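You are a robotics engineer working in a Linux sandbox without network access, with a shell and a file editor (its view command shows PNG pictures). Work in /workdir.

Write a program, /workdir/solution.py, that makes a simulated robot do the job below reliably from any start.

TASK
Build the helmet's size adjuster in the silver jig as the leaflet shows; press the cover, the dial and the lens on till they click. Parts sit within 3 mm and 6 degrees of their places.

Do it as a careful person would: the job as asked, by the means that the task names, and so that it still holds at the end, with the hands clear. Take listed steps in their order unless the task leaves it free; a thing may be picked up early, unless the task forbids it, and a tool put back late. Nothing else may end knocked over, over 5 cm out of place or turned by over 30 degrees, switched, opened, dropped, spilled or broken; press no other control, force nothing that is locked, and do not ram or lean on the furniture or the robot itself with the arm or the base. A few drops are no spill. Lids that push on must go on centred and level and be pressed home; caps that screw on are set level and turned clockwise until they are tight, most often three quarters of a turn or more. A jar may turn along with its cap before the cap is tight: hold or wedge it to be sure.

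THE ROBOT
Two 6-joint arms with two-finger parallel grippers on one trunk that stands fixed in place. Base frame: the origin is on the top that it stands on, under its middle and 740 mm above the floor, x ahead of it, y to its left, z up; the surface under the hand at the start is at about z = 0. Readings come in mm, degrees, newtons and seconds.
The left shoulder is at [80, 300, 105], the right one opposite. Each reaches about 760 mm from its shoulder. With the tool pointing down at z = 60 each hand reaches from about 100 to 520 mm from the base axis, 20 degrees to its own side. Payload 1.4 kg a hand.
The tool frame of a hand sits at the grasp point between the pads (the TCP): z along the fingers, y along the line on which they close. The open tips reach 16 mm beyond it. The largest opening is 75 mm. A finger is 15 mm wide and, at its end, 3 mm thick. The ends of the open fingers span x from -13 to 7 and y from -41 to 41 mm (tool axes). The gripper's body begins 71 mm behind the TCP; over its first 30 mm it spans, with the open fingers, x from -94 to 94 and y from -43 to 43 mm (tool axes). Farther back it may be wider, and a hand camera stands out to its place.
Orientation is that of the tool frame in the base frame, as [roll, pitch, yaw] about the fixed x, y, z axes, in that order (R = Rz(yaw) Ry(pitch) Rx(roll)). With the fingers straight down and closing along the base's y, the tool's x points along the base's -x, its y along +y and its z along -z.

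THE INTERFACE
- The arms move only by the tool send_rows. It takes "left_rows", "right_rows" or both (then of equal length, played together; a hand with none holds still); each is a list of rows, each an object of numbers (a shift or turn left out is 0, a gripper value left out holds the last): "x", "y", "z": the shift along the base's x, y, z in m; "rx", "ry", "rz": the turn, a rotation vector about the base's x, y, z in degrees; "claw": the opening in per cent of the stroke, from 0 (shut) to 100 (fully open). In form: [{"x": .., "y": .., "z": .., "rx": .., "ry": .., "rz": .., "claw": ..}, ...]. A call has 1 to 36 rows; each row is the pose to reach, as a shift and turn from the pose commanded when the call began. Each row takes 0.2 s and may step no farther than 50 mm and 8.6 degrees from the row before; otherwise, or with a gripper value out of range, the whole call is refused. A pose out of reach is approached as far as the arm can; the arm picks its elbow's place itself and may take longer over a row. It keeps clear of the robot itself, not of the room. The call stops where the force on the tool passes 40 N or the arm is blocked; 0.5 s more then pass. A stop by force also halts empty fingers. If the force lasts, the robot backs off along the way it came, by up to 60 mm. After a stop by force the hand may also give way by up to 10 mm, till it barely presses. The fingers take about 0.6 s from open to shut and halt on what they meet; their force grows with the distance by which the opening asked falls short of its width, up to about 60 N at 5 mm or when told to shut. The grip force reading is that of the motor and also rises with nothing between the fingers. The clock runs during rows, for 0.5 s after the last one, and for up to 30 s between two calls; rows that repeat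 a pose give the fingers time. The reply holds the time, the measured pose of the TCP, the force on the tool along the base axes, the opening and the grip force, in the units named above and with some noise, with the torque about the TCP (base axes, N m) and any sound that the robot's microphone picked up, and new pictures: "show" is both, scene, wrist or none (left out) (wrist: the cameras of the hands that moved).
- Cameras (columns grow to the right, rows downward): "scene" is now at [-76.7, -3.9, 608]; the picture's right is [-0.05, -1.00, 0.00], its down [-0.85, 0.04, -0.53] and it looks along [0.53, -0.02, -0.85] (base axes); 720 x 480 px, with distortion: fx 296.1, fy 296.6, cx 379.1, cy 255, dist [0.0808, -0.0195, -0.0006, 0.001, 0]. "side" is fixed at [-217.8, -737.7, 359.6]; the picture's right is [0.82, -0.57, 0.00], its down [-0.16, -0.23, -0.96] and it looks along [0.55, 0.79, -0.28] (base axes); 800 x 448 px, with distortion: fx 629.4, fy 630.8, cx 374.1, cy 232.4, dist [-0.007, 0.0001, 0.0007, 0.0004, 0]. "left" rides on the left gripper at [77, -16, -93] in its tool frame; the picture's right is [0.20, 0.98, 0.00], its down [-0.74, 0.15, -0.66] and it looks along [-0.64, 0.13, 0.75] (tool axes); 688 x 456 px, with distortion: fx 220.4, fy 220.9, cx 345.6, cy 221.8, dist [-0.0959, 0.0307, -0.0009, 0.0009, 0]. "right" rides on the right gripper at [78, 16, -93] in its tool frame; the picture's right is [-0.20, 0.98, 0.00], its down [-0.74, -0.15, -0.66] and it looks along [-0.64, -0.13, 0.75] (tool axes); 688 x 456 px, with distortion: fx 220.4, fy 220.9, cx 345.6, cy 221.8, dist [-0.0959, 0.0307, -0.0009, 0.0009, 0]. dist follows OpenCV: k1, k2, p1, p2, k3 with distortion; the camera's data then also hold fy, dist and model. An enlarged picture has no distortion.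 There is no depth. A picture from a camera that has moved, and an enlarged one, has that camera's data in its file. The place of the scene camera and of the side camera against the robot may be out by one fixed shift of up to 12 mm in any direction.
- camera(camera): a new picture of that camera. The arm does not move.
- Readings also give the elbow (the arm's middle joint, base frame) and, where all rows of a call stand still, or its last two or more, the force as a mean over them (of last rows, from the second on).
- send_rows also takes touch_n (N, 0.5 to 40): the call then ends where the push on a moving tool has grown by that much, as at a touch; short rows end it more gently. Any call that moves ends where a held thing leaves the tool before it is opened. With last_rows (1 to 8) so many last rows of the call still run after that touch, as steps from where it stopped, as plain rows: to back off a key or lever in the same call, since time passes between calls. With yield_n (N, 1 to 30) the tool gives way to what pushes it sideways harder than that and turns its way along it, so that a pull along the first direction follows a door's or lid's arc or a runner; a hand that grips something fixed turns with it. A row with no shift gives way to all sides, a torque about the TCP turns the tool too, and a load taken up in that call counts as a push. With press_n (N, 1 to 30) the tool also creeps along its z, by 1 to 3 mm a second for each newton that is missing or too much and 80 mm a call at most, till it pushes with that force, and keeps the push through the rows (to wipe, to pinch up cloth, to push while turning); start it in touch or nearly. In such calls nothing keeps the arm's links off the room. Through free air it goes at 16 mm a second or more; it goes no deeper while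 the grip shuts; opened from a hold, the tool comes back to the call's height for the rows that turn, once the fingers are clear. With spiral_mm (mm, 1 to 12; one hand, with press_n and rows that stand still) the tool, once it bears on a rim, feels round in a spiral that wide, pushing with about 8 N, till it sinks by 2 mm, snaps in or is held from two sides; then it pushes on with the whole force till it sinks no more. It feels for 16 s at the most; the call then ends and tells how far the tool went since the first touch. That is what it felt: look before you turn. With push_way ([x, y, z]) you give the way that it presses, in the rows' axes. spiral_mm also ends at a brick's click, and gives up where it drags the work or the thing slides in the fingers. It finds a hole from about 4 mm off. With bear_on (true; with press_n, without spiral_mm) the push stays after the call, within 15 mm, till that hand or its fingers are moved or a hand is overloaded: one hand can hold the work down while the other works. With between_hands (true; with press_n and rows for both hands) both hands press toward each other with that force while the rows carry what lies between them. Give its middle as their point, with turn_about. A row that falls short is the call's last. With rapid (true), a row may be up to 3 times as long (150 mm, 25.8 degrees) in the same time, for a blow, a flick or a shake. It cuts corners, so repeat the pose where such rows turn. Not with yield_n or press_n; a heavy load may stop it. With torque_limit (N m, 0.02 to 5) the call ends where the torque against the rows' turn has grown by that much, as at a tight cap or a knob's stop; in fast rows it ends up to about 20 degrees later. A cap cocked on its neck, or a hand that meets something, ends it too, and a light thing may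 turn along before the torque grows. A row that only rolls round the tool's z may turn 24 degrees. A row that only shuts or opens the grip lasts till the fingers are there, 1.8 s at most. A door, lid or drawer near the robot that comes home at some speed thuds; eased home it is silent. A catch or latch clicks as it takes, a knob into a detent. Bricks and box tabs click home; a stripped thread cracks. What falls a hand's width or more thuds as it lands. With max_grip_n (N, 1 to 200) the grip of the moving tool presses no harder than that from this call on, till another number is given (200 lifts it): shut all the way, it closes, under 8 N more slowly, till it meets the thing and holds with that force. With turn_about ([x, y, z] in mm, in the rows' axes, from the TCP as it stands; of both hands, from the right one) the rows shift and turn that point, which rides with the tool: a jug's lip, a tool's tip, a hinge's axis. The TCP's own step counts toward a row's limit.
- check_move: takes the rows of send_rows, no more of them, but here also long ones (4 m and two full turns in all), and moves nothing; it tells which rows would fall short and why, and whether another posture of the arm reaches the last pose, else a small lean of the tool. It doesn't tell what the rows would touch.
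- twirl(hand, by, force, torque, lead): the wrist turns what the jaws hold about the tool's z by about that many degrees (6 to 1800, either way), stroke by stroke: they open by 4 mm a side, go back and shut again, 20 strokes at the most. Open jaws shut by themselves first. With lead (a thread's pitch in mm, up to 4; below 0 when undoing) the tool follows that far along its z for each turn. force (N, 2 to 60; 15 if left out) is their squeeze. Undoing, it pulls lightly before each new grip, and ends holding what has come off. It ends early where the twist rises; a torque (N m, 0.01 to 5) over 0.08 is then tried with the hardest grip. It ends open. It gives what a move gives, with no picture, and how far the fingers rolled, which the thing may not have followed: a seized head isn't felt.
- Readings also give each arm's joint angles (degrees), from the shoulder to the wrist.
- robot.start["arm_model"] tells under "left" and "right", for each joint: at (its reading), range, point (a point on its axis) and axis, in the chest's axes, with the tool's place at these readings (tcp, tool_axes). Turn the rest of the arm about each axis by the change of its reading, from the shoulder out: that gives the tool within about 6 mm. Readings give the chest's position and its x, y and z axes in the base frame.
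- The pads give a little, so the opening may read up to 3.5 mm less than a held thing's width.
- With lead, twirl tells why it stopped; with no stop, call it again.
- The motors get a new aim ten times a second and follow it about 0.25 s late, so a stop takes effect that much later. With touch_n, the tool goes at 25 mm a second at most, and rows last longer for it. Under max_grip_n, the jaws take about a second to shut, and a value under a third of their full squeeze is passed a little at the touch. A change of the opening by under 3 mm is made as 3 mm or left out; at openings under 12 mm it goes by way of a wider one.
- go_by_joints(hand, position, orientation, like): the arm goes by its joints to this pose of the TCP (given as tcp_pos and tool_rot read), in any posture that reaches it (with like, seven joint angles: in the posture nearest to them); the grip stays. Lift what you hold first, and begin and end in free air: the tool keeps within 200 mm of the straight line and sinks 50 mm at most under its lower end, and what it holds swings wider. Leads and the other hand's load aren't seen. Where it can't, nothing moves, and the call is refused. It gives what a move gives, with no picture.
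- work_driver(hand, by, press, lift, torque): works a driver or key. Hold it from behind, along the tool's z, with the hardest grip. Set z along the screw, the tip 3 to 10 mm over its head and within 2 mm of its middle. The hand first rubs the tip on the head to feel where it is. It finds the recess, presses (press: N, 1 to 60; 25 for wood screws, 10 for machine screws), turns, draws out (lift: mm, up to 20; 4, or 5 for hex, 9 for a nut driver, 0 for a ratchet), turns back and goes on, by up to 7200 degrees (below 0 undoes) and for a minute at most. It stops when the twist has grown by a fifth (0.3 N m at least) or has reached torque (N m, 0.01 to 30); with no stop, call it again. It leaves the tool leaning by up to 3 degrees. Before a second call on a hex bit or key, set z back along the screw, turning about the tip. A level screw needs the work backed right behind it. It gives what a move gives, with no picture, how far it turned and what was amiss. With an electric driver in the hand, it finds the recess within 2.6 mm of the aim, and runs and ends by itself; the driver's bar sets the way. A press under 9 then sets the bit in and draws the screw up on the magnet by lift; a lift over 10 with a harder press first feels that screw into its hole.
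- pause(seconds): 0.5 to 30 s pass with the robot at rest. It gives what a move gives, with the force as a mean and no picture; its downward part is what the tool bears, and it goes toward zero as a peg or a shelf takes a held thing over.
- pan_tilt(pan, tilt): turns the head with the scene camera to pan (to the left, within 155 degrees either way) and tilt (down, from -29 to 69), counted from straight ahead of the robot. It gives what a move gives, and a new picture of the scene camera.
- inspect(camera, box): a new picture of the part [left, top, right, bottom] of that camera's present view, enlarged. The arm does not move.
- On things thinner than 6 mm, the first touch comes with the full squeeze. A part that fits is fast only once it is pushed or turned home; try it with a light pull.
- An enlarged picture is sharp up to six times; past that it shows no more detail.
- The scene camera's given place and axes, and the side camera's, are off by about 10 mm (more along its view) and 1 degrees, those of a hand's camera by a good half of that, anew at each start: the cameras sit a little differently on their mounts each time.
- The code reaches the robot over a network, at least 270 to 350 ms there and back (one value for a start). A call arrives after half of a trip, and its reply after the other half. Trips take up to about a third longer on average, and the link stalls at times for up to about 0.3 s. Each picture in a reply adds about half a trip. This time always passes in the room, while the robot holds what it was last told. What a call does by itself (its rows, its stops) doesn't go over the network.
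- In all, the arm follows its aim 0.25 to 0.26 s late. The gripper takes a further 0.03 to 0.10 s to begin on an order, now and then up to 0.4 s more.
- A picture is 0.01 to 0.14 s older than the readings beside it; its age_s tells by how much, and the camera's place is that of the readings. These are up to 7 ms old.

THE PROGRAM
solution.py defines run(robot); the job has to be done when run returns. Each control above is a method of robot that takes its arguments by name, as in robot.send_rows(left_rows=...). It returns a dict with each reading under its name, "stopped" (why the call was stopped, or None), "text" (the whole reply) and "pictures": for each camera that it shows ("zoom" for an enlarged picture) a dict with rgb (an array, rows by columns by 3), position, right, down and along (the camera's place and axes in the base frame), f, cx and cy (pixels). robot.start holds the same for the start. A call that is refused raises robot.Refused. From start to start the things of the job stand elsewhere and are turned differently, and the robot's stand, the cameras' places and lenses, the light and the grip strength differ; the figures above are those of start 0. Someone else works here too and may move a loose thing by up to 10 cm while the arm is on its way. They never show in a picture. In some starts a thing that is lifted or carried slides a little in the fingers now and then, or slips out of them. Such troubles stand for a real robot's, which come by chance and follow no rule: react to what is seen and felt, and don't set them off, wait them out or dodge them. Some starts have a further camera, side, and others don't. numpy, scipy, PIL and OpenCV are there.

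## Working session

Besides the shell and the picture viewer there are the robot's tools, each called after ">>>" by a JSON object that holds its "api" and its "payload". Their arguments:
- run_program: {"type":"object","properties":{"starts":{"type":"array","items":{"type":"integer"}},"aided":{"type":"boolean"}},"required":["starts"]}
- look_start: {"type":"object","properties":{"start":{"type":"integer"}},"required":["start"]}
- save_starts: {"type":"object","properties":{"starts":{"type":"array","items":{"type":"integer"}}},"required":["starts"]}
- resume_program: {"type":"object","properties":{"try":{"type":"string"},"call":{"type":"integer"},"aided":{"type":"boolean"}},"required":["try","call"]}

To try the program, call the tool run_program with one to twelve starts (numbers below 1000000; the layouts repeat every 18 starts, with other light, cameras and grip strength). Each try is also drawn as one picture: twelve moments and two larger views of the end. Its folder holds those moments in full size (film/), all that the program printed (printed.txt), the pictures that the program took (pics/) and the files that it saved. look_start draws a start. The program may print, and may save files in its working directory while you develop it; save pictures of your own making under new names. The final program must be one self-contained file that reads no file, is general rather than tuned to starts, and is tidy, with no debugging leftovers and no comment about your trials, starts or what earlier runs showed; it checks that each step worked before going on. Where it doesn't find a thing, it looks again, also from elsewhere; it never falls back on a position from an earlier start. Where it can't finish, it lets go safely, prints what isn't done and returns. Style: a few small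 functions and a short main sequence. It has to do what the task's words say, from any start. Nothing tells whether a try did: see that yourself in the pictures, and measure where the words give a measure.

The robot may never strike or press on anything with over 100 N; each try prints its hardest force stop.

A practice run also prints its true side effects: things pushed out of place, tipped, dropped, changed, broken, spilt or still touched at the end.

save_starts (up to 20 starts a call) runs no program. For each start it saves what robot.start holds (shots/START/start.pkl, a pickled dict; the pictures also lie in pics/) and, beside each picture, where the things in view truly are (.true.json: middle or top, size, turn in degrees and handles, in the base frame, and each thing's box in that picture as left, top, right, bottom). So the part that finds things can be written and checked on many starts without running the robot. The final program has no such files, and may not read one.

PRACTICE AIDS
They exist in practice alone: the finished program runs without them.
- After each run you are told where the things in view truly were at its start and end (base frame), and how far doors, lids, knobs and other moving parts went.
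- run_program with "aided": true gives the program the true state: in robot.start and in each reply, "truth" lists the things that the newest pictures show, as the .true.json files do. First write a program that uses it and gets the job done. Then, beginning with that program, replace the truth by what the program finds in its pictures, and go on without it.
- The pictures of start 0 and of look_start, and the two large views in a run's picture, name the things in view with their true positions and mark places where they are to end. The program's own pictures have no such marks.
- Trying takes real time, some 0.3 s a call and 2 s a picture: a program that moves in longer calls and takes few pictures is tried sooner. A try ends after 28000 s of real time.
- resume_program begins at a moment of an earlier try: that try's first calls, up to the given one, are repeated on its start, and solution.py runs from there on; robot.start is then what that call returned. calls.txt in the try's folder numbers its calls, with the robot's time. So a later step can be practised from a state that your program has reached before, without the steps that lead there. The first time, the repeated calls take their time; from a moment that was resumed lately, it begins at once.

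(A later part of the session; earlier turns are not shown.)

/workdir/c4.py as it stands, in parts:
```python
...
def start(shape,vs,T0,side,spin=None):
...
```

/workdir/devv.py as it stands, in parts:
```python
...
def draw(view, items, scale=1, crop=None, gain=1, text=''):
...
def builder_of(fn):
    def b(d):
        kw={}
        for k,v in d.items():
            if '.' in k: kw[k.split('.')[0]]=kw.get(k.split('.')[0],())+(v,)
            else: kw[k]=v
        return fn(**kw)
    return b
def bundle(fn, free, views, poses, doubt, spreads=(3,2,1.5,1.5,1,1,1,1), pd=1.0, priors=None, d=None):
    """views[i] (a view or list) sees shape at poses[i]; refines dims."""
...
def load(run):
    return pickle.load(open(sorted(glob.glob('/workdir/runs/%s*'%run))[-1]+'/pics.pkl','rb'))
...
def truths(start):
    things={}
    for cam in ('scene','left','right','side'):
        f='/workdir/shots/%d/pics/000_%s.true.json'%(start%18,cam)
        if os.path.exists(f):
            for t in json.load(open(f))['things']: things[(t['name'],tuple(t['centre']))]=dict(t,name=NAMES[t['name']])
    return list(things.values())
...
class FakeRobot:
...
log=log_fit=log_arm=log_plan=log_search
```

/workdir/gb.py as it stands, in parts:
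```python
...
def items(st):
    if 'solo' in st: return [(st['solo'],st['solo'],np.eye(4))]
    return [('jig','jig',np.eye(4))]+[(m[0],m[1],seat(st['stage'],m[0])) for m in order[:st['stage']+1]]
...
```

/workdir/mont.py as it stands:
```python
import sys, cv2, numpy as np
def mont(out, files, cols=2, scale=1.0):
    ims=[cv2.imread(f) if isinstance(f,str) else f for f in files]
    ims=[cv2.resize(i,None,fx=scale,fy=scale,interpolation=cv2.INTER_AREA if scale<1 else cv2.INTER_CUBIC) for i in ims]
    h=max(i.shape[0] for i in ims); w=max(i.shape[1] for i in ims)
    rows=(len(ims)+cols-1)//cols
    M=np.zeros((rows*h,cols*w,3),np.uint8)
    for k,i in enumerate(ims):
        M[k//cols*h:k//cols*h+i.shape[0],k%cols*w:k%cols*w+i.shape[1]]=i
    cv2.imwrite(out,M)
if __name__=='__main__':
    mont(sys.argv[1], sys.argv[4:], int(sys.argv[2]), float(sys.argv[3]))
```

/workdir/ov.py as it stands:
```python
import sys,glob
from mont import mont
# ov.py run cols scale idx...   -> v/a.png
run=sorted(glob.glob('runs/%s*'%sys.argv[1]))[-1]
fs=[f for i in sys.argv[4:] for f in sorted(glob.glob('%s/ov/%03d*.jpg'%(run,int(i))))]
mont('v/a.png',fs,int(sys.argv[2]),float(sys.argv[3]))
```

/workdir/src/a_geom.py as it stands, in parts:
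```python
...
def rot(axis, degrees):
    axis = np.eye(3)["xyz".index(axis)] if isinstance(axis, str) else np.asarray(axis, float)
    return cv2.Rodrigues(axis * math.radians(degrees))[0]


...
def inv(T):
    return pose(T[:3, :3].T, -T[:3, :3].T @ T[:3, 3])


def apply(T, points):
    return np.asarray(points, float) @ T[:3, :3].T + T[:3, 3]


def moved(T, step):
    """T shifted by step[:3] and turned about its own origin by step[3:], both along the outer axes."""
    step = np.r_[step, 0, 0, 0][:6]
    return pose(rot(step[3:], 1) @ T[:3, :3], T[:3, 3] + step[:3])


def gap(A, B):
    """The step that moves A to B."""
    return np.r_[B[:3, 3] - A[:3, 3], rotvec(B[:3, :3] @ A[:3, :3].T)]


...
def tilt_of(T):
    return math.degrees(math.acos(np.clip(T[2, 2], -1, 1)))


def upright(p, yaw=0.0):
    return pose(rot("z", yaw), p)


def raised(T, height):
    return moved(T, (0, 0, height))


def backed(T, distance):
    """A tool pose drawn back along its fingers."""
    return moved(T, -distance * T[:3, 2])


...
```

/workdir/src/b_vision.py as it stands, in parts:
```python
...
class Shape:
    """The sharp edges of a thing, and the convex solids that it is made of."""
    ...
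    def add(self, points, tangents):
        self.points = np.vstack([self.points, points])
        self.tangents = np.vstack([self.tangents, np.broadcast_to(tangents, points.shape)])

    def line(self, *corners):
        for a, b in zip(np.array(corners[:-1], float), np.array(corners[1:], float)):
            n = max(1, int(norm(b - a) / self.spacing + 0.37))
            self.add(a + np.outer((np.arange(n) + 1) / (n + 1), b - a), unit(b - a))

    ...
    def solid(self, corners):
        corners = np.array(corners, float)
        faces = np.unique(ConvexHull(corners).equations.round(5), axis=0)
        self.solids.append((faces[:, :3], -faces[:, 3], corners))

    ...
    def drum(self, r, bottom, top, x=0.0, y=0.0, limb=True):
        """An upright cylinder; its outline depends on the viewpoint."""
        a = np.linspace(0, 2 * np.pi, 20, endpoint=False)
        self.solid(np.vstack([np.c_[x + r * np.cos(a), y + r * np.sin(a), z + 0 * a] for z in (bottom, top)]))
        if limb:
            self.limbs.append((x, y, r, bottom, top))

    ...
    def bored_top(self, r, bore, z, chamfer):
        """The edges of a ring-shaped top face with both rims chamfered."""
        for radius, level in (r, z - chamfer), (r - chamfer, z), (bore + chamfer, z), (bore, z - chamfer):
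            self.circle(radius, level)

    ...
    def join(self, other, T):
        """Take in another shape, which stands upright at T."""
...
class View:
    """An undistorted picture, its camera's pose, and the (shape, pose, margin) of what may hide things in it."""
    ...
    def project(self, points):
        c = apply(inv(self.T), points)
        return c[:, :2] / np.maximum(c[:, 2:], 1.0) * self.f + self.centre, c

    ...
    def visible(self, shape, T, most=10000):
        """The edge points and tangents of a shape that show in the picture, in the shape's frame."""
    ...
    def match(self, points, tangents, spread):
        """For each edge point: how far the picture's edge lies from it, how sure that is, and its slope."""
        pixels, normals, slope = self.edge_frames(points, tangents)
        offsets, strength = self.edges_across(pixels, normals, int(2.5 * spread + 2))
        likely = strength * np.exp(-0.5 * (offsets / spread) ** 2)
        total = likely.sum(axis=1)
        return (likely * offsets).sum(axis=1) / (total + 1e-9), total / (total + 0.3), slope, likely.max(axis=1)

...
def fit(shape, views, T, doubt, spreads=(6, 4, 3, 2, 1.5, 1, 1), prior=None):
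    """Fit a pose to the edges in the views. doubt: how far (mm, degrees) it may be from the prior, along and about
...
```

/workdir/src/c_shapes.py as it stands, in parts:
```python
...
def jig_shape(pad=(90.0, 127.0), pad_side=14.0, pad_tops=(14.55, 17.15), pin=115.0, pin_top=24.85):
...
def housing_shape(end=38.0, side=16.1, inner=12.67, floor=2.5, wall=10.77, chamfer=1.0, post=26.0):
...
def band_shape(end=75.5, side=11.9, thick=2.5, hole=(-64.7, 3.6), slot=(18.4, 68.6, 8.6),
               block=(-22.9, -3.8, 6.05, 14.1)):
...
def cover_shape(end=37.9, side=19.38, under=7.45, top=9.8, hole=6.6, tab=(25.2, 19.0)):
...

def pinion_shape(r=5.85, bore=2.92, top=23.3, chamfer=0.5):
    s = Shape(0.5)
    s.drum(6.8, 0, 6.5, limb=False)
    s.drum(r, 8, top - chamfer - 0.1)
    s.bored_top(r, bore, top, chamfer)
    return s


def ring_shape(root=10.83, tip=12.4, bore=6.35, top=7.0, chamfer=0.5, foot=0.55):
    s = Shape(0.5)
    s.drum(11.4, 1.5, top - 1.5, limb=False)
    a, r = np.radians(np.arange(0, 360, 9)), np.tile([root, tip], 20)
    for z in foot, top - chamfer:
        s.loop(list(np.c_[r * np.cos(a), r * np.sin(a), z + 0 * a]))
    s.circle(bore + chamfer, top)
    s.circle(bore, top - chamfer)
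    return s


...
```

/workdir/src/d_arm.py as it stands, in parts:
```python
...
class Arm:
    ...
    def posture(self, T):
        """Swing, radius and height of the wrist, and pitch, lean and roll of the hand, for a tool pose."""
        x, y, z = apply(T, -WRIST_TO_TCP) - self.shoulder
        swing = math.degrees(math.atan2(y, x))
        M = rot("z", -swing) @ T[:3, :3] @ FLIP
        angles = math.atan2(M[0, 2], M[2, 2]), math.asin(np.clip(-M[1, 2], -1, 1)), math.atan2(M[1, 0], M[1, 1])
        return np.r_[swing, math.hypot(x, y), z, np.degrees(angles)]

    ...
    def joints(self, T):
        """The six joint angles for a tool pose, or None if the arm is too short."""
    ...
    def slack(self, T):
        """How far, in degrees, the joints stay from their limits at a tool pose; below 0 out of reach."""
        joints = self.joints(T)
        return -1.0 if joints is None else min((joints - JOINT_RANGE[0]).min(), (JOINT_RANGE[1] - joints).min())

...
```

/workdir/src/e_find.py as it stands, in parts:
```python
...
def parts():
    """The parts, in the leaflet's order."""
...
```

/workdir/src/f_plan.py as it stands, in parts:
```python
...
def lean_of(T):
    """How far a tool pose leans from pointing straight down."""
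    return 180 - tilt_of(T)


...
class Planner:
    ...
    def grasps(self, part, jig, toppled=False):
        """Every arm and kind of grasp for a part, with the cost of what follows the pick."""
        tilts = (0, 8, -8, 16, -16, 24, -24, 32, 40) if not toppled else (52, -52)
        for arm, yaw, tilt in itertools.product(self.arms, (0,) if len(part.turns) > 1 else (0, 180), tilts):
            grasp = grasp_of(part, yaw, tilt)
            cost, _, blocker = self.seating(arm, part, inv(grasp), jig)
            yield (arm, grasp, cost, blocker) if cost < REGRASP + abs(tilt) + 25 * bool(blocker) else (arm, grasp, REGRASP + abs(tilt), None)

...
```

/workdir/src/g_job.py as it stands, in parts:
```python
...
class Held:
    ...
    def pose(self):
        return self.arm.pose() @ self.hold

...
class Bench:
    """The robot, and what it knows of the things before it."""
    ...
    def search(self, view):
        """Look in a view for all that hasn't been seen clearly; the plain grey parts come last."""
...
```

View /workdir/v/a.png

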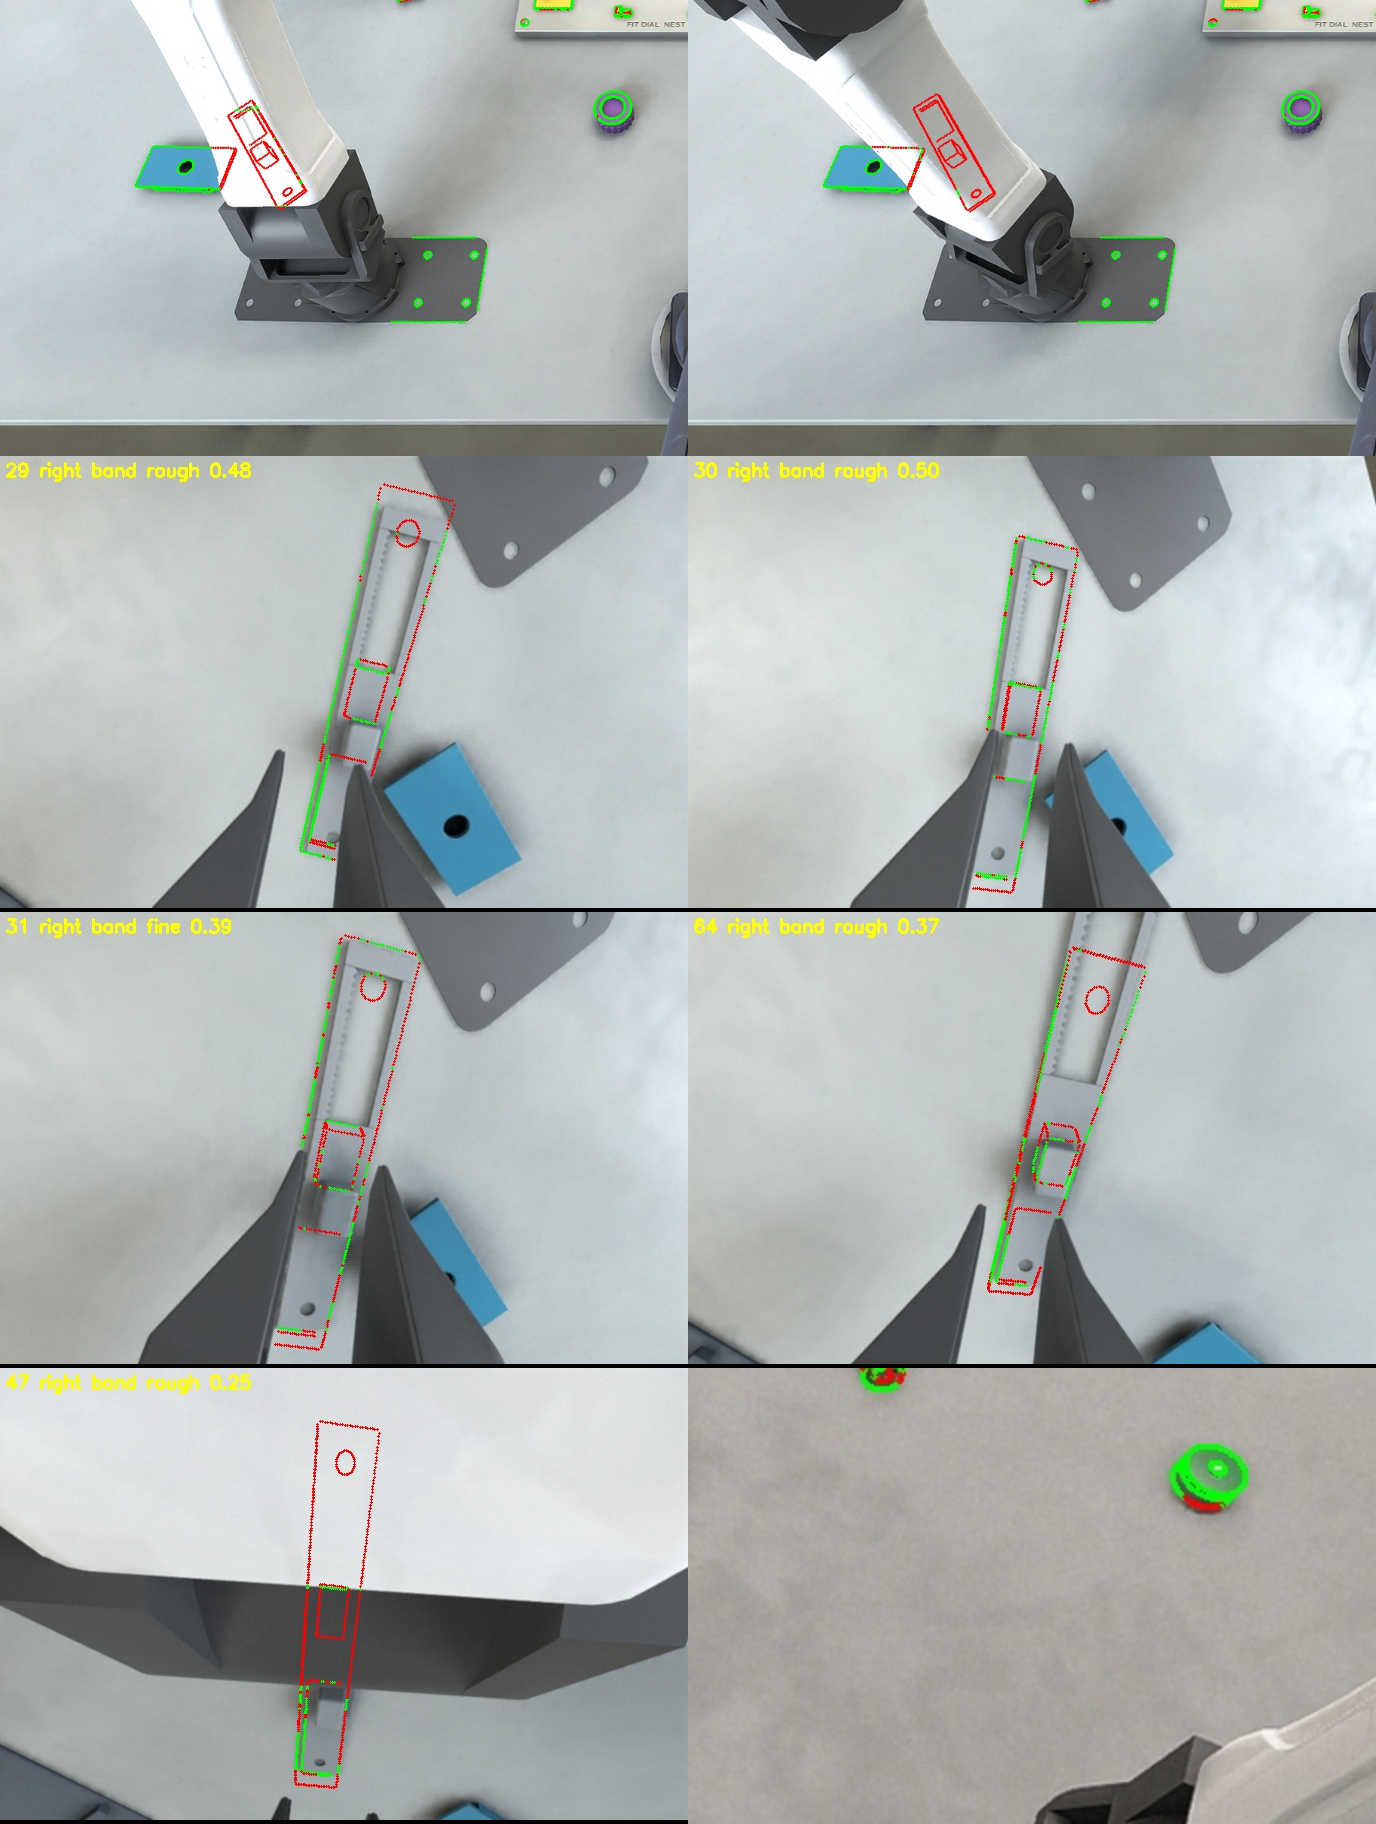

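```bash
cd /workdir && cat >> devv.py <<'EOF'
def ovview(run,n):
    d=pickle.load(open('%s/ov/%03d.pkl'%(sorted(glob.glob('/workdir/runs/%s*'%run))[-1],n),'rb'))
    def shp(x):
        s=Shape(); s.__dict__.update(x); return s
    v=View(dict(rgb=cv2.imdecode(d['png'],1),f=d['f'],cx=d['cx'],cy=d['cy']),d['T'],[(shp(s),T,g) for s,T,g in d['screens']])
    if 'shape' in d: d['shape']=shp(d['shape'])
    return v,d
def ovstate(run,n=None):
    folder=sorted(glob.glob('/workdir/runs/%s*'%run))[-1]
    f=sorted(glob.glob(folder+'/ov/state*.pkl'))[-1] if n is None else '%s/ov/state%04d.pkl'%(folder,n)
    st=pickle.load(open(f,'rb')); r=FakeRobot(0); r.start=pickle.load(open(folder+'/ov/start.pkl','rb')); r.pan_tilt=lambda **k:None
    b=Bench(r)
    for t in b.things: t.__dict__.update(st['things'][t.name])
    for a,d in zip(b.arms,st['arms']): a.__dict__.update(d)
    b.__dict__.update(st['bench'])
    for p in b.parts:
        if p.fitted: b.assembly.join(p.detail, inv(b.jig.pose) @ p.pose)
    return b
EOF
cat > /tmp/q.py <<'EOF'
from devv import *
b=ovstate('013_start47'); p=b.parts[3]; print(p.pose, tilt_of(p.pose))
v,d=ovview('013_start47',1)
cv2.imwrite('v/a.png',np.hstack([draw(v,[(p.shape,p.pose)],6,150)[:400,:400], draw(v,[(p.shape,moved(p.pose,(0,0,0)))][:0] ,6)[int(v.project(p.pose[None,:3,3])[0][0,1]*6)-200:,int(v.project(p.pose[None,:3,3])[0][0,0]*6)-200:][:400,:400]][1:]))
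G=list(b.planner.grasps(p,b.jig.pose,True))
for arm,g,c,bl in G:
    for turn in range(0,360,15):
        T=p.pose@upright((0,0,0),turn)@g
        if lean_of(T)<62 and arm.side=='right': print(arm.side,turn,round(lean_of(T)),arm.posture(T),arm.joints(T),[round(arm.slack(X)) for X in (T,backed(T,40),raised(T,22))])
EOF
PYTHONPATH=. python /tmp/q.py; grep -h pinion -A12 shots/11/pics/000_scene.true.json | tr -d ' \n' | cut -c1-300
```

```text
{"time_s":0.0,"things":[{"name":"adjusterhousing","centre":[519.0,191.0,13.0],"size":[76.0,32.0,26.0],"yaw":-102.0,"tilt":0,"foot_top_z":[0.0,26.0],"box":[219,175,257,190]},{"name":"toothedband","centre":[181.0,-150.0,14.0],"size":[151.0,24.0,14.0],"yaw":19.0,"tilt":5,"foot_top_z":[0.0,27.0],"box":[Traceback (most recent call last):
  File "/tmp/q.py", line 1, in <module>
    from devv import *
  File "/workdir/devv.py", line 2, in <module>
    for _f in sorted(glob.glob('/workdir/src/[a-g]_*.py')): exec(compile(open(_f).read(),_f,'exec'))
                                                            ~~~~^^^^^^^^^^^^^^^^^^^^^^^^^^^^^^^^^^^^
  File "/workdir/src/a_geom.py", line 7, in <module>
    import cv2
ModuleNotFoundError: No module named 'cv2'
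```

View /workdir/v/a.png

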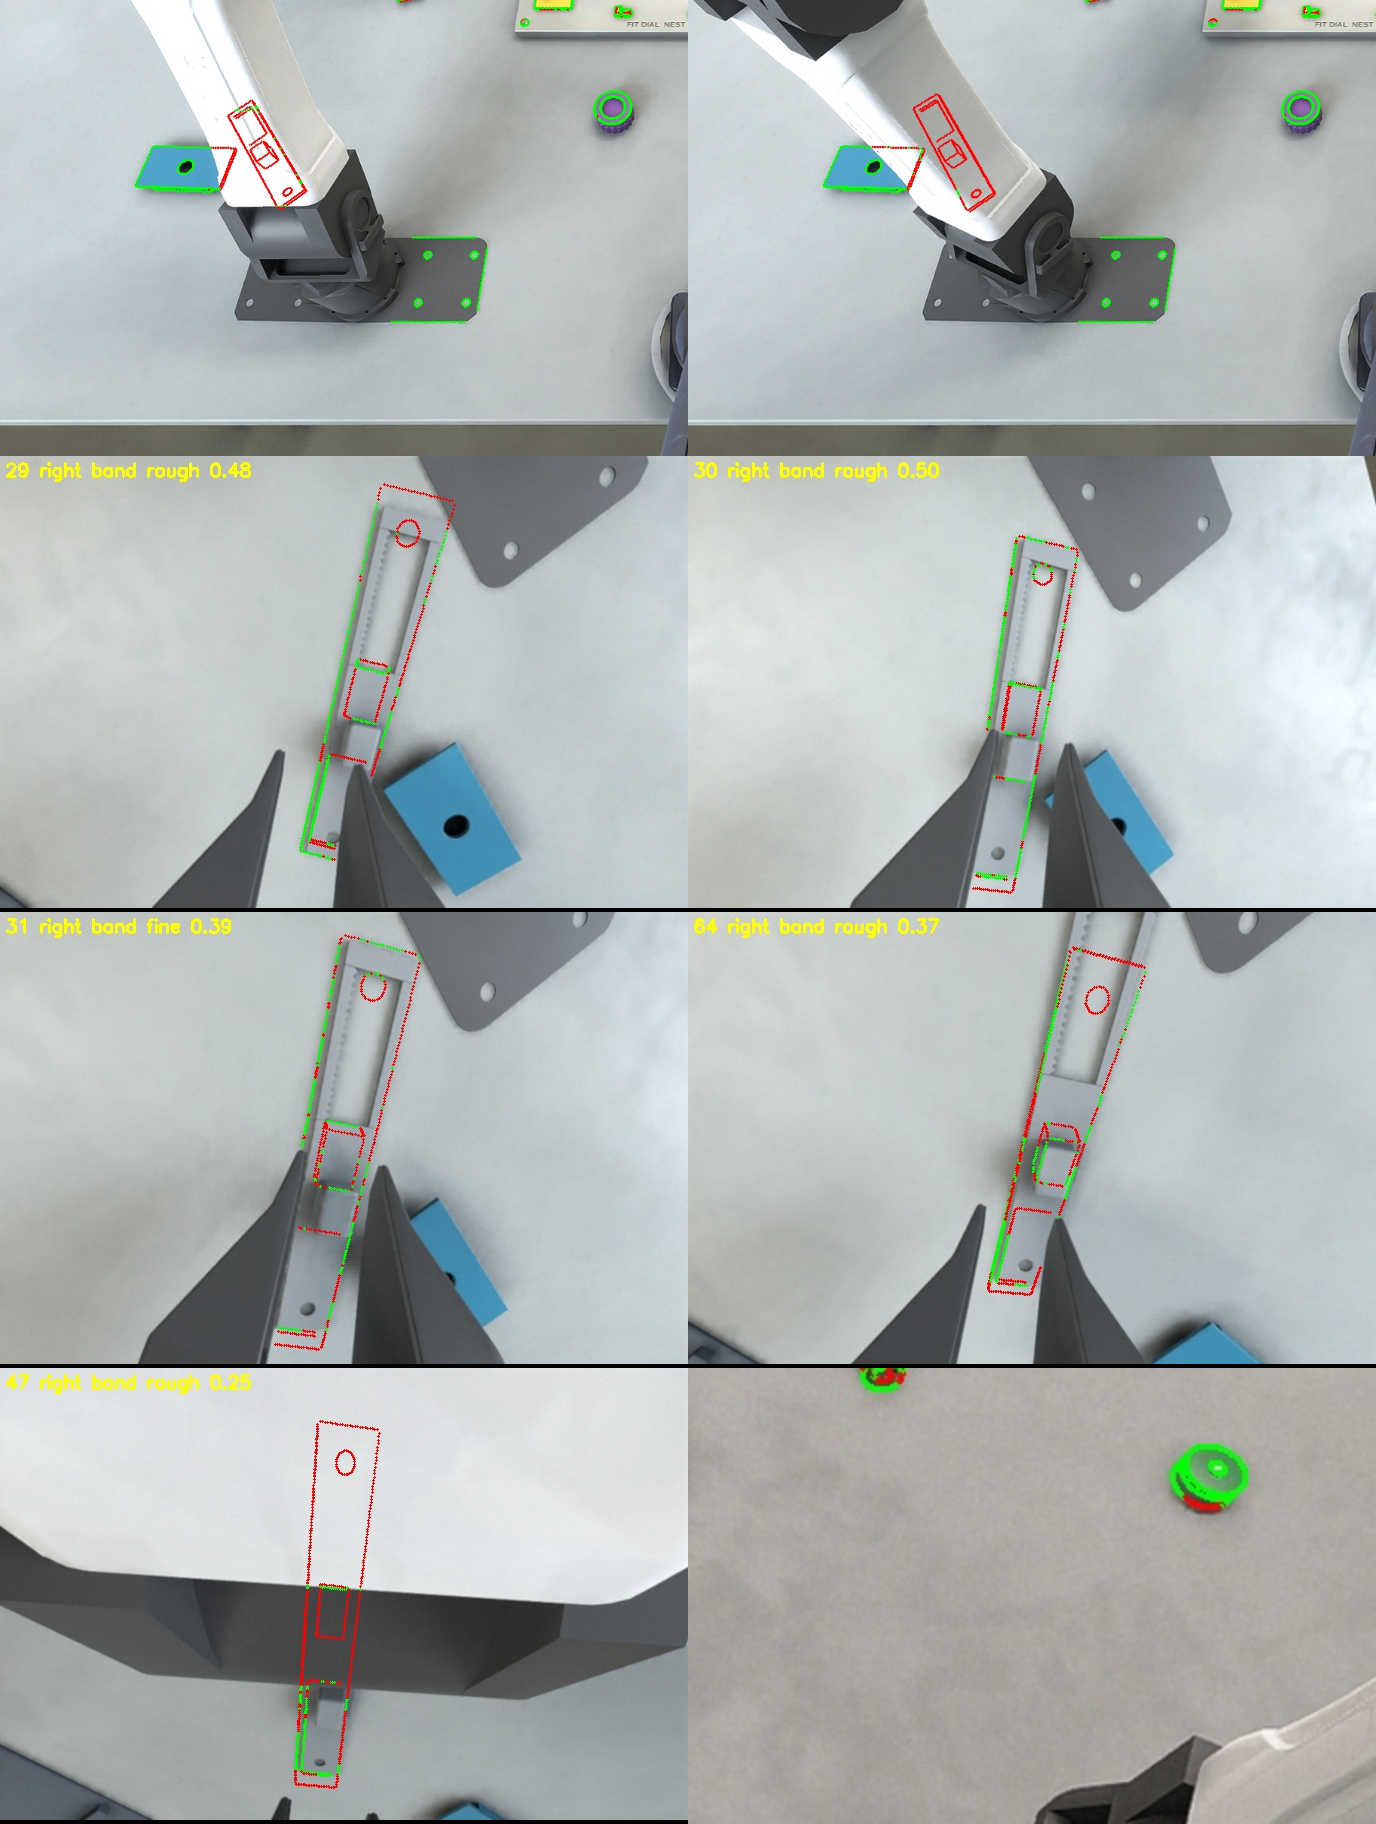

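```bash
cd /workdir && cat > q.py <<'EOF'
from devv import *
b=ovstate('013_start47'); p=b.parts[3]; print(p.pose, tilt_of(p.pose))
v,d=ovview('013_start47',1)
u=(v.project(p.pose[None,:3,3])[0][0]*6).astype(int)
cv2.imwrite('v/a.png',np.hstack([draw(v,it,6)[u[1]-300:u[1]+200,u[0]-200:u[0]+300] for it in ([],[(p.shape,p.pose)])]))
G=list(b.planner.grasps(p,b.jig.pose,True))
for arm,g,c,bl in G:
    for turn in range(0,360,15):
        T=p.pose@upright((0,0,0),turn)@g
        if lean_of(T)<62 and arm.side=='right': print(arm.side,turn,round(lean_of(T)),arm.posture(T),arm.joints(T),[round(arm.slack(X)) for X in (T,backed(T,40),raised(T,22))])
EOF
python q.py; python -c "
from devv import *
print([t for t in truths(11) if t['name']=='pinion'])"
```

```text
[[  -0.21    0.16    0.96  297.12]
 [   0.01    0.99   -0.16 -320.04]
 [  -0.98   -0.02   -0.21    9.23]
 [   0.      0.      0.      1.  ]] 102.04192794800214
right 0 50 [ -6.53 420.72 -15.65  50.04   1.34  -2.63] [-4.26 55.71 73.6  95.81  0.75 -3.85] [-9, -20, -12]
right 15 52 [-10.65 419.55 -18.92  51.     9.95   9.36] [-8.39 56.09 73.89 96.08  9.35  8.14] [-9, -21, -12]
right 30 57 [-14.54 418.78 -29.75  54.86  18.23  21.86] [-12.27  58.32  73.17  98.44  17.63  20.64] [-11, -23, -15]
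right 330 58 [  1.33 424.2  -32.09  56.63 -15.14 -26.93] [  3.6   60.37  70.09 101.24 -15.73 -28.15] [-14, -26, -17]
right 345 52 [ -2.45 422.39 -20.14  51.94  -7.16 -14.57] [ -0.18  57.16  72.32  97.53  -7.76 -15.79] [-11, -22, -14]
right 150 58 [  7.23 374.34  27.72  57.35 -10.19 149.78] [  9.5   43.39  87.66 101.38 -10.79 148.56] [-32, -31, -32]
right 165 52 [  0.97 368.37  45.22  52.15  -4.46 163.32] [  3.24  39.07  89.57  98.59  -5.06 162.1 ] [-45, -45, -45]
right 180 50 [ -5.9  364.36  51.8   50.03   1.83 176.97] [ -3.63  37.08  90.84  97.19   1.23 175.75] [-59, -59, -59]
right 195 52 [ -12.88  363.25   46.99   51.22    8.22 -169.23] [ -10.61   37.62   91.39   97.28    7.62 -170.45] [-53, -53, -53]
right 210 57 [ -19.44  364.71   31.14   55.67   14.2  -155.24] [ -17.17   40.67   91.2    98.87   13.61 -156.46] [-39, -39, -39]
[{'name': 'pinion', 'centre': [313.0, -322.0, 7.0], 'size': [14.0, 14.0, 23.0], 'yaw': -85.0, 'tilt': 95, 'foot_top_z': [-4.0, 17.0], 'box': [445, 343, 465, 356]}]
```

View /workdir/v/a.png

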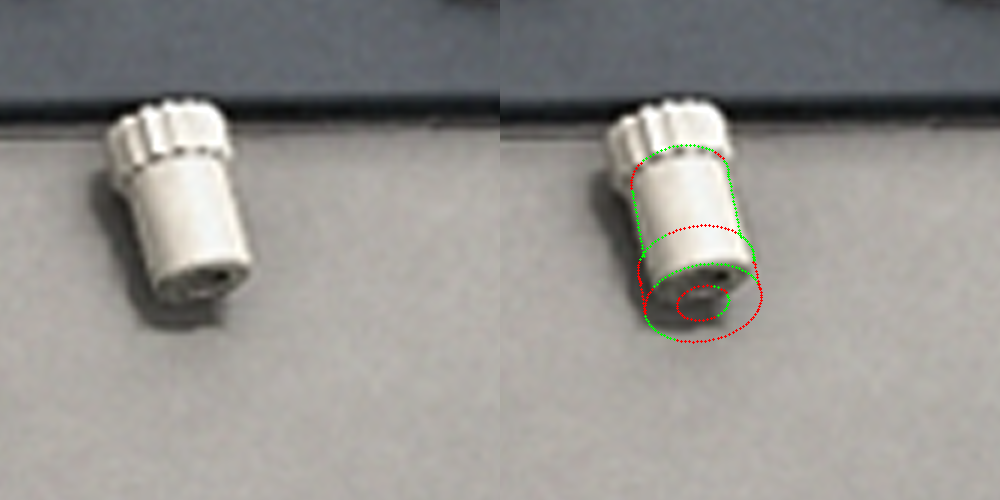

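```bash
cd /workdir
cat > q.py <<'EOF'
from devv import *
import re,collections
runs=['011_start39','013_start36','013_start38','013_start40','013_start47']
def views(pat):
    for r in runs:
        for l in open('runs/%s/log.txt'%r):
            m=re.match(r'  #(\d+) (.*?) (\d\.\d\d) ',l)
            if m and re.search(pat,m.group(2)): yield r,int(m.group(1)),m.group(2),float(m.group(3))
if __name__=='__main__':
  ims=[]
  for name,sh in (('housing',housing_shape()),('band',band_shape()),('cover',cover_shape()),('jig',jig_shape())):
    S=np.zeros(len(sh.points)); N=S.copy(); key={tuple(p.round(3)):i for i,p in enumerate(sh.points)}
    for r,n,tag,share in views(name):
        if '38' in r and n>28: continue
        v,d=ovview(r,n); T=d['seen']; p,t=v.visible(d['shape'],T)
        best=v.match(apply(T,p),t@T[:3,:3].T,1.0)[3]
        for q,b in zip(p,best):
            i=key.get(tuple(q.round(3)))
            if i is not None: S[i]+=b; N[i]+=1
    G=collections.defaultdict(lambda:[0,0])
    for p,t,s,n in zip(sh.points,sh.tangents,S,N):
        a=np.abs(t).argmax(); k=('xyz'[a],)+tuple(round(abs(float(p[j])) if name!='band' or j else float(p[j]),1) for j in range(3) if j!=a) if np.abs(t).max()>.999 else ('o',round(abs(float(p[0]))/10)*10,round(float(p[2])))
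        G[k][0]+=s; G[k][1]+=n
    print(name,'  '.join('%s:%.2f(%d)'%(' '.join(map(str,k)),s/n,n) for k,(s,n) in sorted(G.items()) if n>60))
EOF
python q.py; cp q.py stats.py; python ov.py 013_start40 3 1.0 48 49 51;
```

```text
housing o 0 25:0.66(600)  o 0 26:0.60(360)  o 40 10:0.49(225)  x 12.7 9.8:0.52(4560)  x 13.7 10.8:0.51(4560)  x 15.1 10.8:0.36(3593)  x 16.1 0.1:0.68(978)  x 16.1 9.8:0.78(3471)  y 38.0 0.1:0.84(937)  y 38.0 2.5:0.70(1479)  y 38.0 10.8:0.25(120)  z 38.0 12.7:0.69(720)  z 38.0 16.1:0.83(514)
band o 60 2:0.75(910)  o 70 2:0.68(919)  x 3.6 2.5:0.73(132)  x 6.0 2.5:0.33(840)  x 6.0 14.1:0.47(1772)  x 8.6 0.0:0.61(2093)  x 8.6 2.5:0.82(2370)  x 11.9 0.0:0.84(5992)  x 11.9 2.5:0.83(15602)  y -75.5 0.0:0.62(1123)  y -75.5 2.5:0.74(1557)  y -68.3 2.5:0.71(70)  y -61.1 2.5:0.78(67)  y -22.9 2.5:0.35(564)  y -22.9 14.1:0.48(861)  y -3.8 2.5:0.34(324)  y -3.8 14.1:0.58(854)  y 18.4 0.0:0.50(459)  y 18.4 2.5:0.78(1105)  y 68.6 0.0:0.68(765)  y 68.6 2.5:0.85(955)  y 75.5 0.0:0.69(336)  y 75.5 2.5:0.81(1309)  z -22.9 6.0:0.38(1163)  z -3.8 6.0:0.41(850)
cover o 0 10:0.72(849)  o 10 10:0.76(708)  x 6.6 9.8:0.65(62)  x 19.4 7.5:0.96(1137)  x 19.4 9.8:0.98(3509)  y 37.9 7.5:0.73(975)  y 37.9 9.8:0.90(2415)  z 37.9 19.4:0.79(151)
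jig o 30 17:0.58(913)  o 30 18:0.58(500)  o 40 17:0.56(3106)  o 40 18:0.55(1636)  o 110 24:0.80(433)  o 110 25:0.55(251)  o 120 24:0.67(405)  o 120 25:0.57(237)  o 130 12:0.74(1367)  o 140 12:0.81(1168)  x 1.2 24.9:0.57(80)  x 2.5 23.6:0.80(84)  x 13.0 12.0:0.74(419)  x 13.0 16.4:0.70(1127)  x 14.0 12.0:0.86(1906)  x 14.0 14.6:0.79(1767)  x 14.0 17.1:0.93(2399)  x 14.5 18.0:0.65(727)  x 16.5 12.0:0.57(499)  x 16.5 16.4:0.52(1116)  x 18.0 18.0:0.69(1296)  x 21.5 18.0:0.46(2658)  x 23.0 12.0:0.71(1314)  x 23.0 16.4:0.79(4562)  x 26.2 12.1:0.86(71)  x 33.8 12.1:0.62(75)  y 29.0 12.0:0.69(766)  y 29.0 16.4:0.72(1471)  y 30.5 18.0:0.62(779)  y 37.0 18.0:0.63(851)  y 38.5 12.0:0.52(149)  y 38.5 16.4:0.59(3895)  y 40.0 18.0:0.80(1845)  y 43.5 18.0:0.61(2005)  y 45.0 12.0:0.80(1097)  y 45.0 16.4:0.80(2596)  y 90.0 12.0:0.89(733)  y 90.0 14.6:0.96(177)  y 90.0 17.1:0.95(660)  y 127.0 12.0:0.84(562)  y 127.0 14.6:0.78(551)  y 127.0 17.1:0.93(593)  y 131.2 12.1:0.60(77)  z 29.0 16.5:0.59(449)  z 29.0 23.0:0.70(811)  z 38.5 13.0:0.60(491)  z 38.5 16.5:0.54(149)  z 38.5 23.0:0.48(938)  z 45.0 13.0:0.67(440)  z 45.0 23.0:0.82(803)  z 90.0 14.0:0.86(440)  z 127.0 14.0:0.85(215)
```

View /workdir/v/a.png

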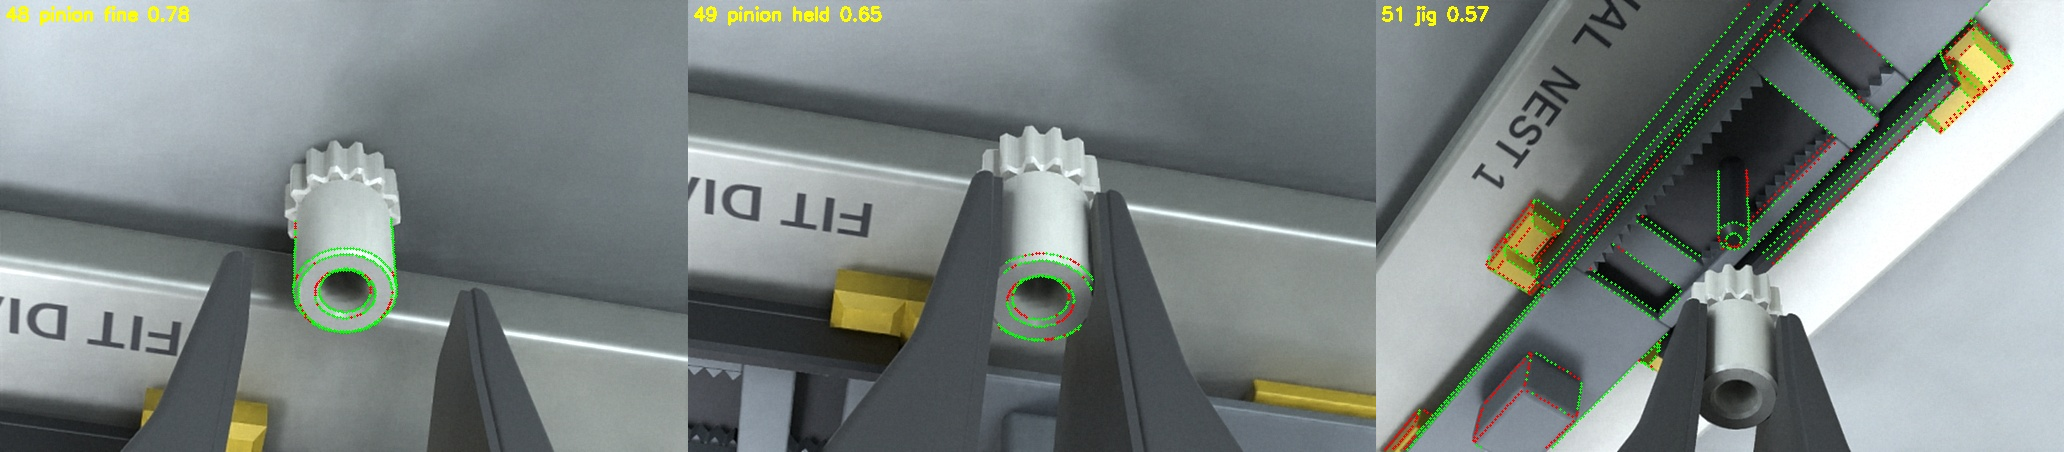

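```bash
cd /workdir && python - <<'EOF'
p='src/c_shapes.py'; s=open(p).read()
old=s[s.index('def pinion_shape'):s.index('def ring_shape')]
new='''def pinion_shape(r=5.85, bore=2.92, top=23.3, chamfer=0.5, root=6.0, tip=7.1, land=3.5, foot=0.4, gear=6.6):
    s = Shape(0.5)
    s.drum(root, 0, gear, limb=False)
    s.drum(r, 8, top - chamfer - 0.1)
    s.bored_top(r, bore, top, chamfer)
    for angle in range(0, 360, 30):
        tooth = [rot("z", angle + a) @ (radius, 0, 0) for a, radius in ((-15, root), (-land, tip), (land, tip), (15, root))]
        ends = [np.add(tooth, (0, 0, z)) for z in (foot, gear)]
        s.solid(np.vstack(ends))
        for corners in ends + list(zip(*ends))[1:]:
            s.line(*corners)
    return s


'''
open(p,'w').write(s.replace(old,new))
EOF
cat > q.py <<'EOF'
from stats import *
V=[];P=[]
sh=pinion_shape()
for r,n,tag,share in views('pinion (fine|held|done)'):
    v,d=ovview(r,n)
    v.screens=[s for s in v.screens]
    t0=time.time()
    T,s=max((fit(sh,[v],d['seen']@upright((0,0,0),a),(1,1,1,2,2,4),(3,2,1.5,1,1)) for a in range(0,30,5)),key=lambda f:f[1])
    print(r,n,tag,share,round(s,2),gap(d['seen'],T)[:5],'%.1f'%(time.time()-t0)); V.append(v);P.append(T)
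d,P=bundle(pinion_shape,['r','bore','top','chamfer','root','tip','land','foot','gear'][4:],V,P,(1,1,1,2,2,4),spreads=(2,1.5,1,1,1))
sh=builder_of(pinion_shape)(d)
ims=[cv2.resize(draw(v,[(sh,T)],2,25),(260,360)) for v,T in zip(V,P)]
cv2.imwrite('v/a.png',np.vstack([np.hstack(ims[:6]),np.hstack(ims[6:12])]))
EOF
python q.py
```

```text
011_start39 4 pinion fine 0.64 0.53 [ 0.66 -0.5  -0.56 -0.74 -0.76] 0.2
011_start39 5 pinion held 0.67 0.51 [ 0.65 -0.83 -0.91 -0.87 -0.57] 0.1
011_start39 39 pinion fine 0.64 0.54 [-0.34  0.17  0.42 -0.1   0.13] 0.2
011_start39 40 pinion held 0.69 0.53 [ 0.15 -0.34 -0.26 -0.29 -0.28] 0.1
011_start39 41 pinion held 0.74 0.59 [-0.68 -1.59 -1.25 -1.39  0.56] 0.1
011_start39 43 pinion held 0.71 0.56 [-0.74 -1.53 -1.25 -1.2   0.7 ] 0.1
011_start39 46 pinion done 0.74 0.58 [-0.06  0.07 -0.02  0.19  0.15] 0.2
013_start36 32 pinion fine 0.75 0.62 [ 0.1  -0.14  0.13 -0.13 -0.06] 0.2
013_start36 33 pinion held 0.82 0.6 [ 0.17  1.75 -1.37  1.61 -0.19] 0.1
013_start36 34 pinion held 0.75 0.61 [ 0.74  1.61 -1.26  1.4  -0.82] 0.1
013_start36 36 pinion held 0.72 0.6 [ 0.15  0.35 -0.24  0.36 -0.22] 0.1
013_start36 39 pinion done 0.72 0.6 [ 0.41  0.38 -0.39  0.36 -0.76] 0.2
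013_start40 48 pinion fine 0.78 0.62 [-0.04 -0.23  0.21  0.05 -0.25] 0.2
013_start40 49 pinion held 0.65 0.51 [ 1.48  0.3  -1.25  0.93 -1.35] 0.1
013_start40 50 pinion held 0.77 0.59 [-0.2   0.08  0.13 -0.02  0.33] 0.1
013_start40 52 pinion held 0.75 0.57 [ 1.36 -1.62 -1.62 -1.47 -0.75] 0.1
013_start40 55 pinion done 0.75 0.58 [ 0.35 -0.56 -0.54 -0.51 -0.33] 0.2
root=5.76(0.01)  tip=7.08(0.01)  land=2.82(0.04)  foot=0.49(0.06)  gear=6.62(0.04)
share [0.54 0.52 0.53 0.53 0.6  0.57 0.58 0.63 0.63 0.61 0.59 0.6  0.62 0.51 0.57 0.58 0.59]
```

View /workdir/v/a.png

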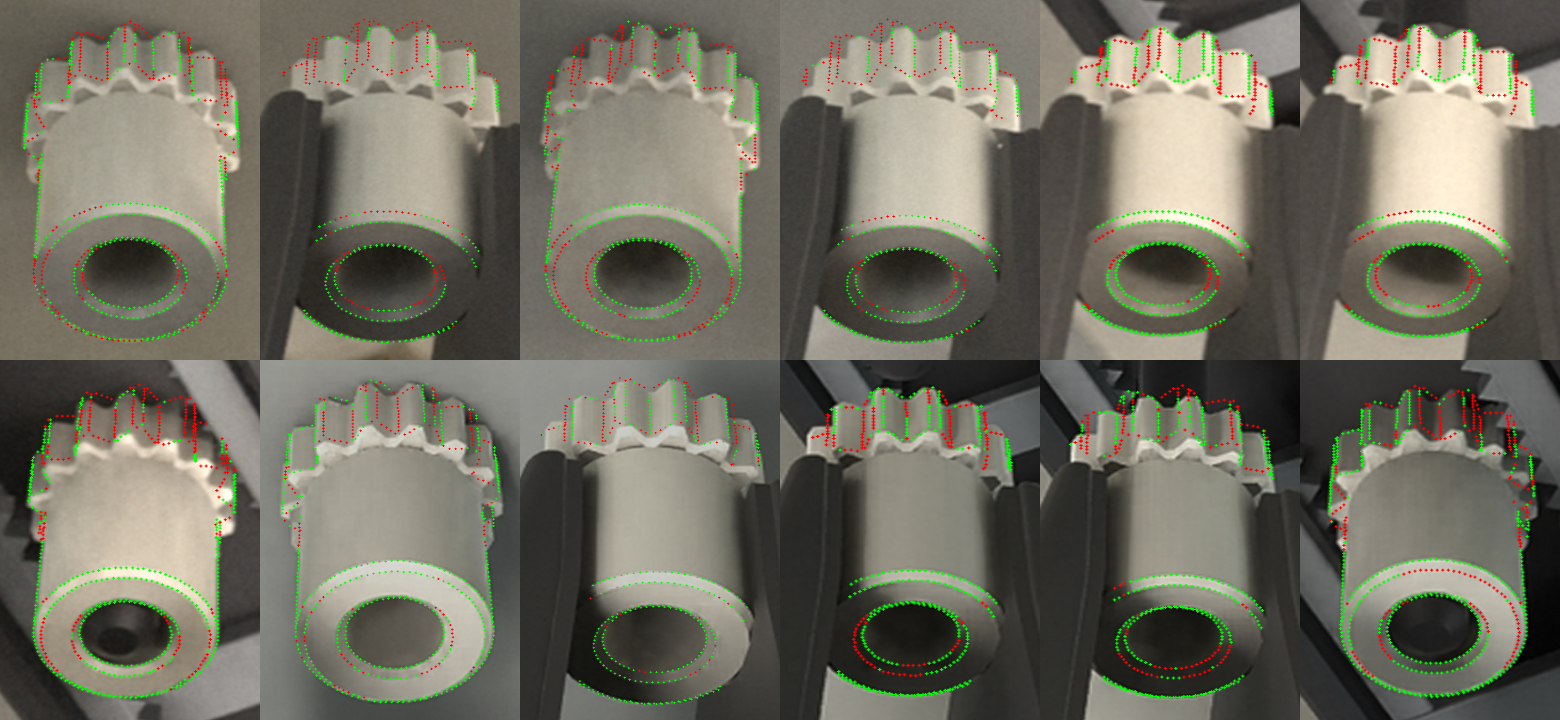

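```bash
cd /workdir && cat > q.py <<'EOF'
from stats import *
def pin(r=5.85, bore=2.92, top=23.3, chamfer=0.5, root=5.76, tip=7.08, land=2.8, foot=0.5, gear=7.3, root2=5.76, tip2=7.08,gear2=7.3):
    s = Shape(0.5)
    s.drum(5.6, 0, 7, limb=False)
    s.drum(r, 9, top - chamfer - 0.1)
    s.bored_top(r, bore, top, chamfer)
    s.groups=['top']*len(s.points)
    for angle in range(0, 360, 30):
        tooth = lambda root,tip,z:[rot("z", angle + a) @ (radius, 0, z) for a, radius in ((-15, root), (-land, tip), (land, tip), (15, root))]
        ends = [tooth(root,tip,foot), tooth(root2,tip2,gear)]
        s.solid(np.vstack(ends))
        for g,corners in zip(['foot','gear','tip','tip','root'],ends + list(zip(*ends))[1:]):
            s.line(*corners); s.groups+=[g]*(len(s.points)-len(s.groups))
    return s
V=[];P=[]
sh=pin()
for r,n,tag,share in views('pinion (fine|held|done)'):
    v,d=ovview(r,n)
    T,s=max((fit(sh,[v],d['seen']@upright((0,0,0),a),(1,1,1,2,2,4),(3,2,1.5,1,1)) for a in range(0,30,5)),key=lambda f:f[1])
    V.append(v);P.append(T)
d,P=bundle(pin,['root','tip','land','foot','gear','root2','tip2'],V,P,(1,1,1,2,2,4),spreads=(2,1.5,1,1,1))
sh=builder_of(pin)(d); key={tuple(p.round(3)):g for p,g in zip(sh.points,sh.groups)}; G=collections.defaultdict(list)
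for v,T in zip(V,P):
    p,t=v.visible(sh,T); best=v.match(apply(T,p),t@T[:3,:3].T,1.0)[3]
    for q,b in zip(p,best): G[key.get(tuple(q.round(3)),'limb')].append(b)
print({k:(round(float(np.mean(x)),2),len(x)) for k,x in G.items()})
ims=[cv2.resize(draw(v,[(sh,T)],2,25),(260,360)) for v,T in zip(V,P)]
cv2.imwrite('v/a.png',np.vstack([np.hstack(ims[5:11]),np.hstack(ims[11:17])]))
EOF
python q.py
```

```text
root=5.77(0.02)  tip=6.99(0.01)  land=2.36(0.04)  foot=0.58(0.06)  gear=7.32(0.04)  root2=5.65(0.02)  tip2=7.10(0.01)
share [0.54 0.53 0.54 0.55 0.6  0.57 0.58 0.62 0.65 0.62 0.6  0.6  0.61 0.5  0.6  0.58 0.57]
{'top': (0.71, 4614), 'gear': (0.38, 757), 'tip': (0.48, 2521), 'root': (0.43, 744), 'foot': (0.38, 695), 'limb': (0.78, 378)}
```

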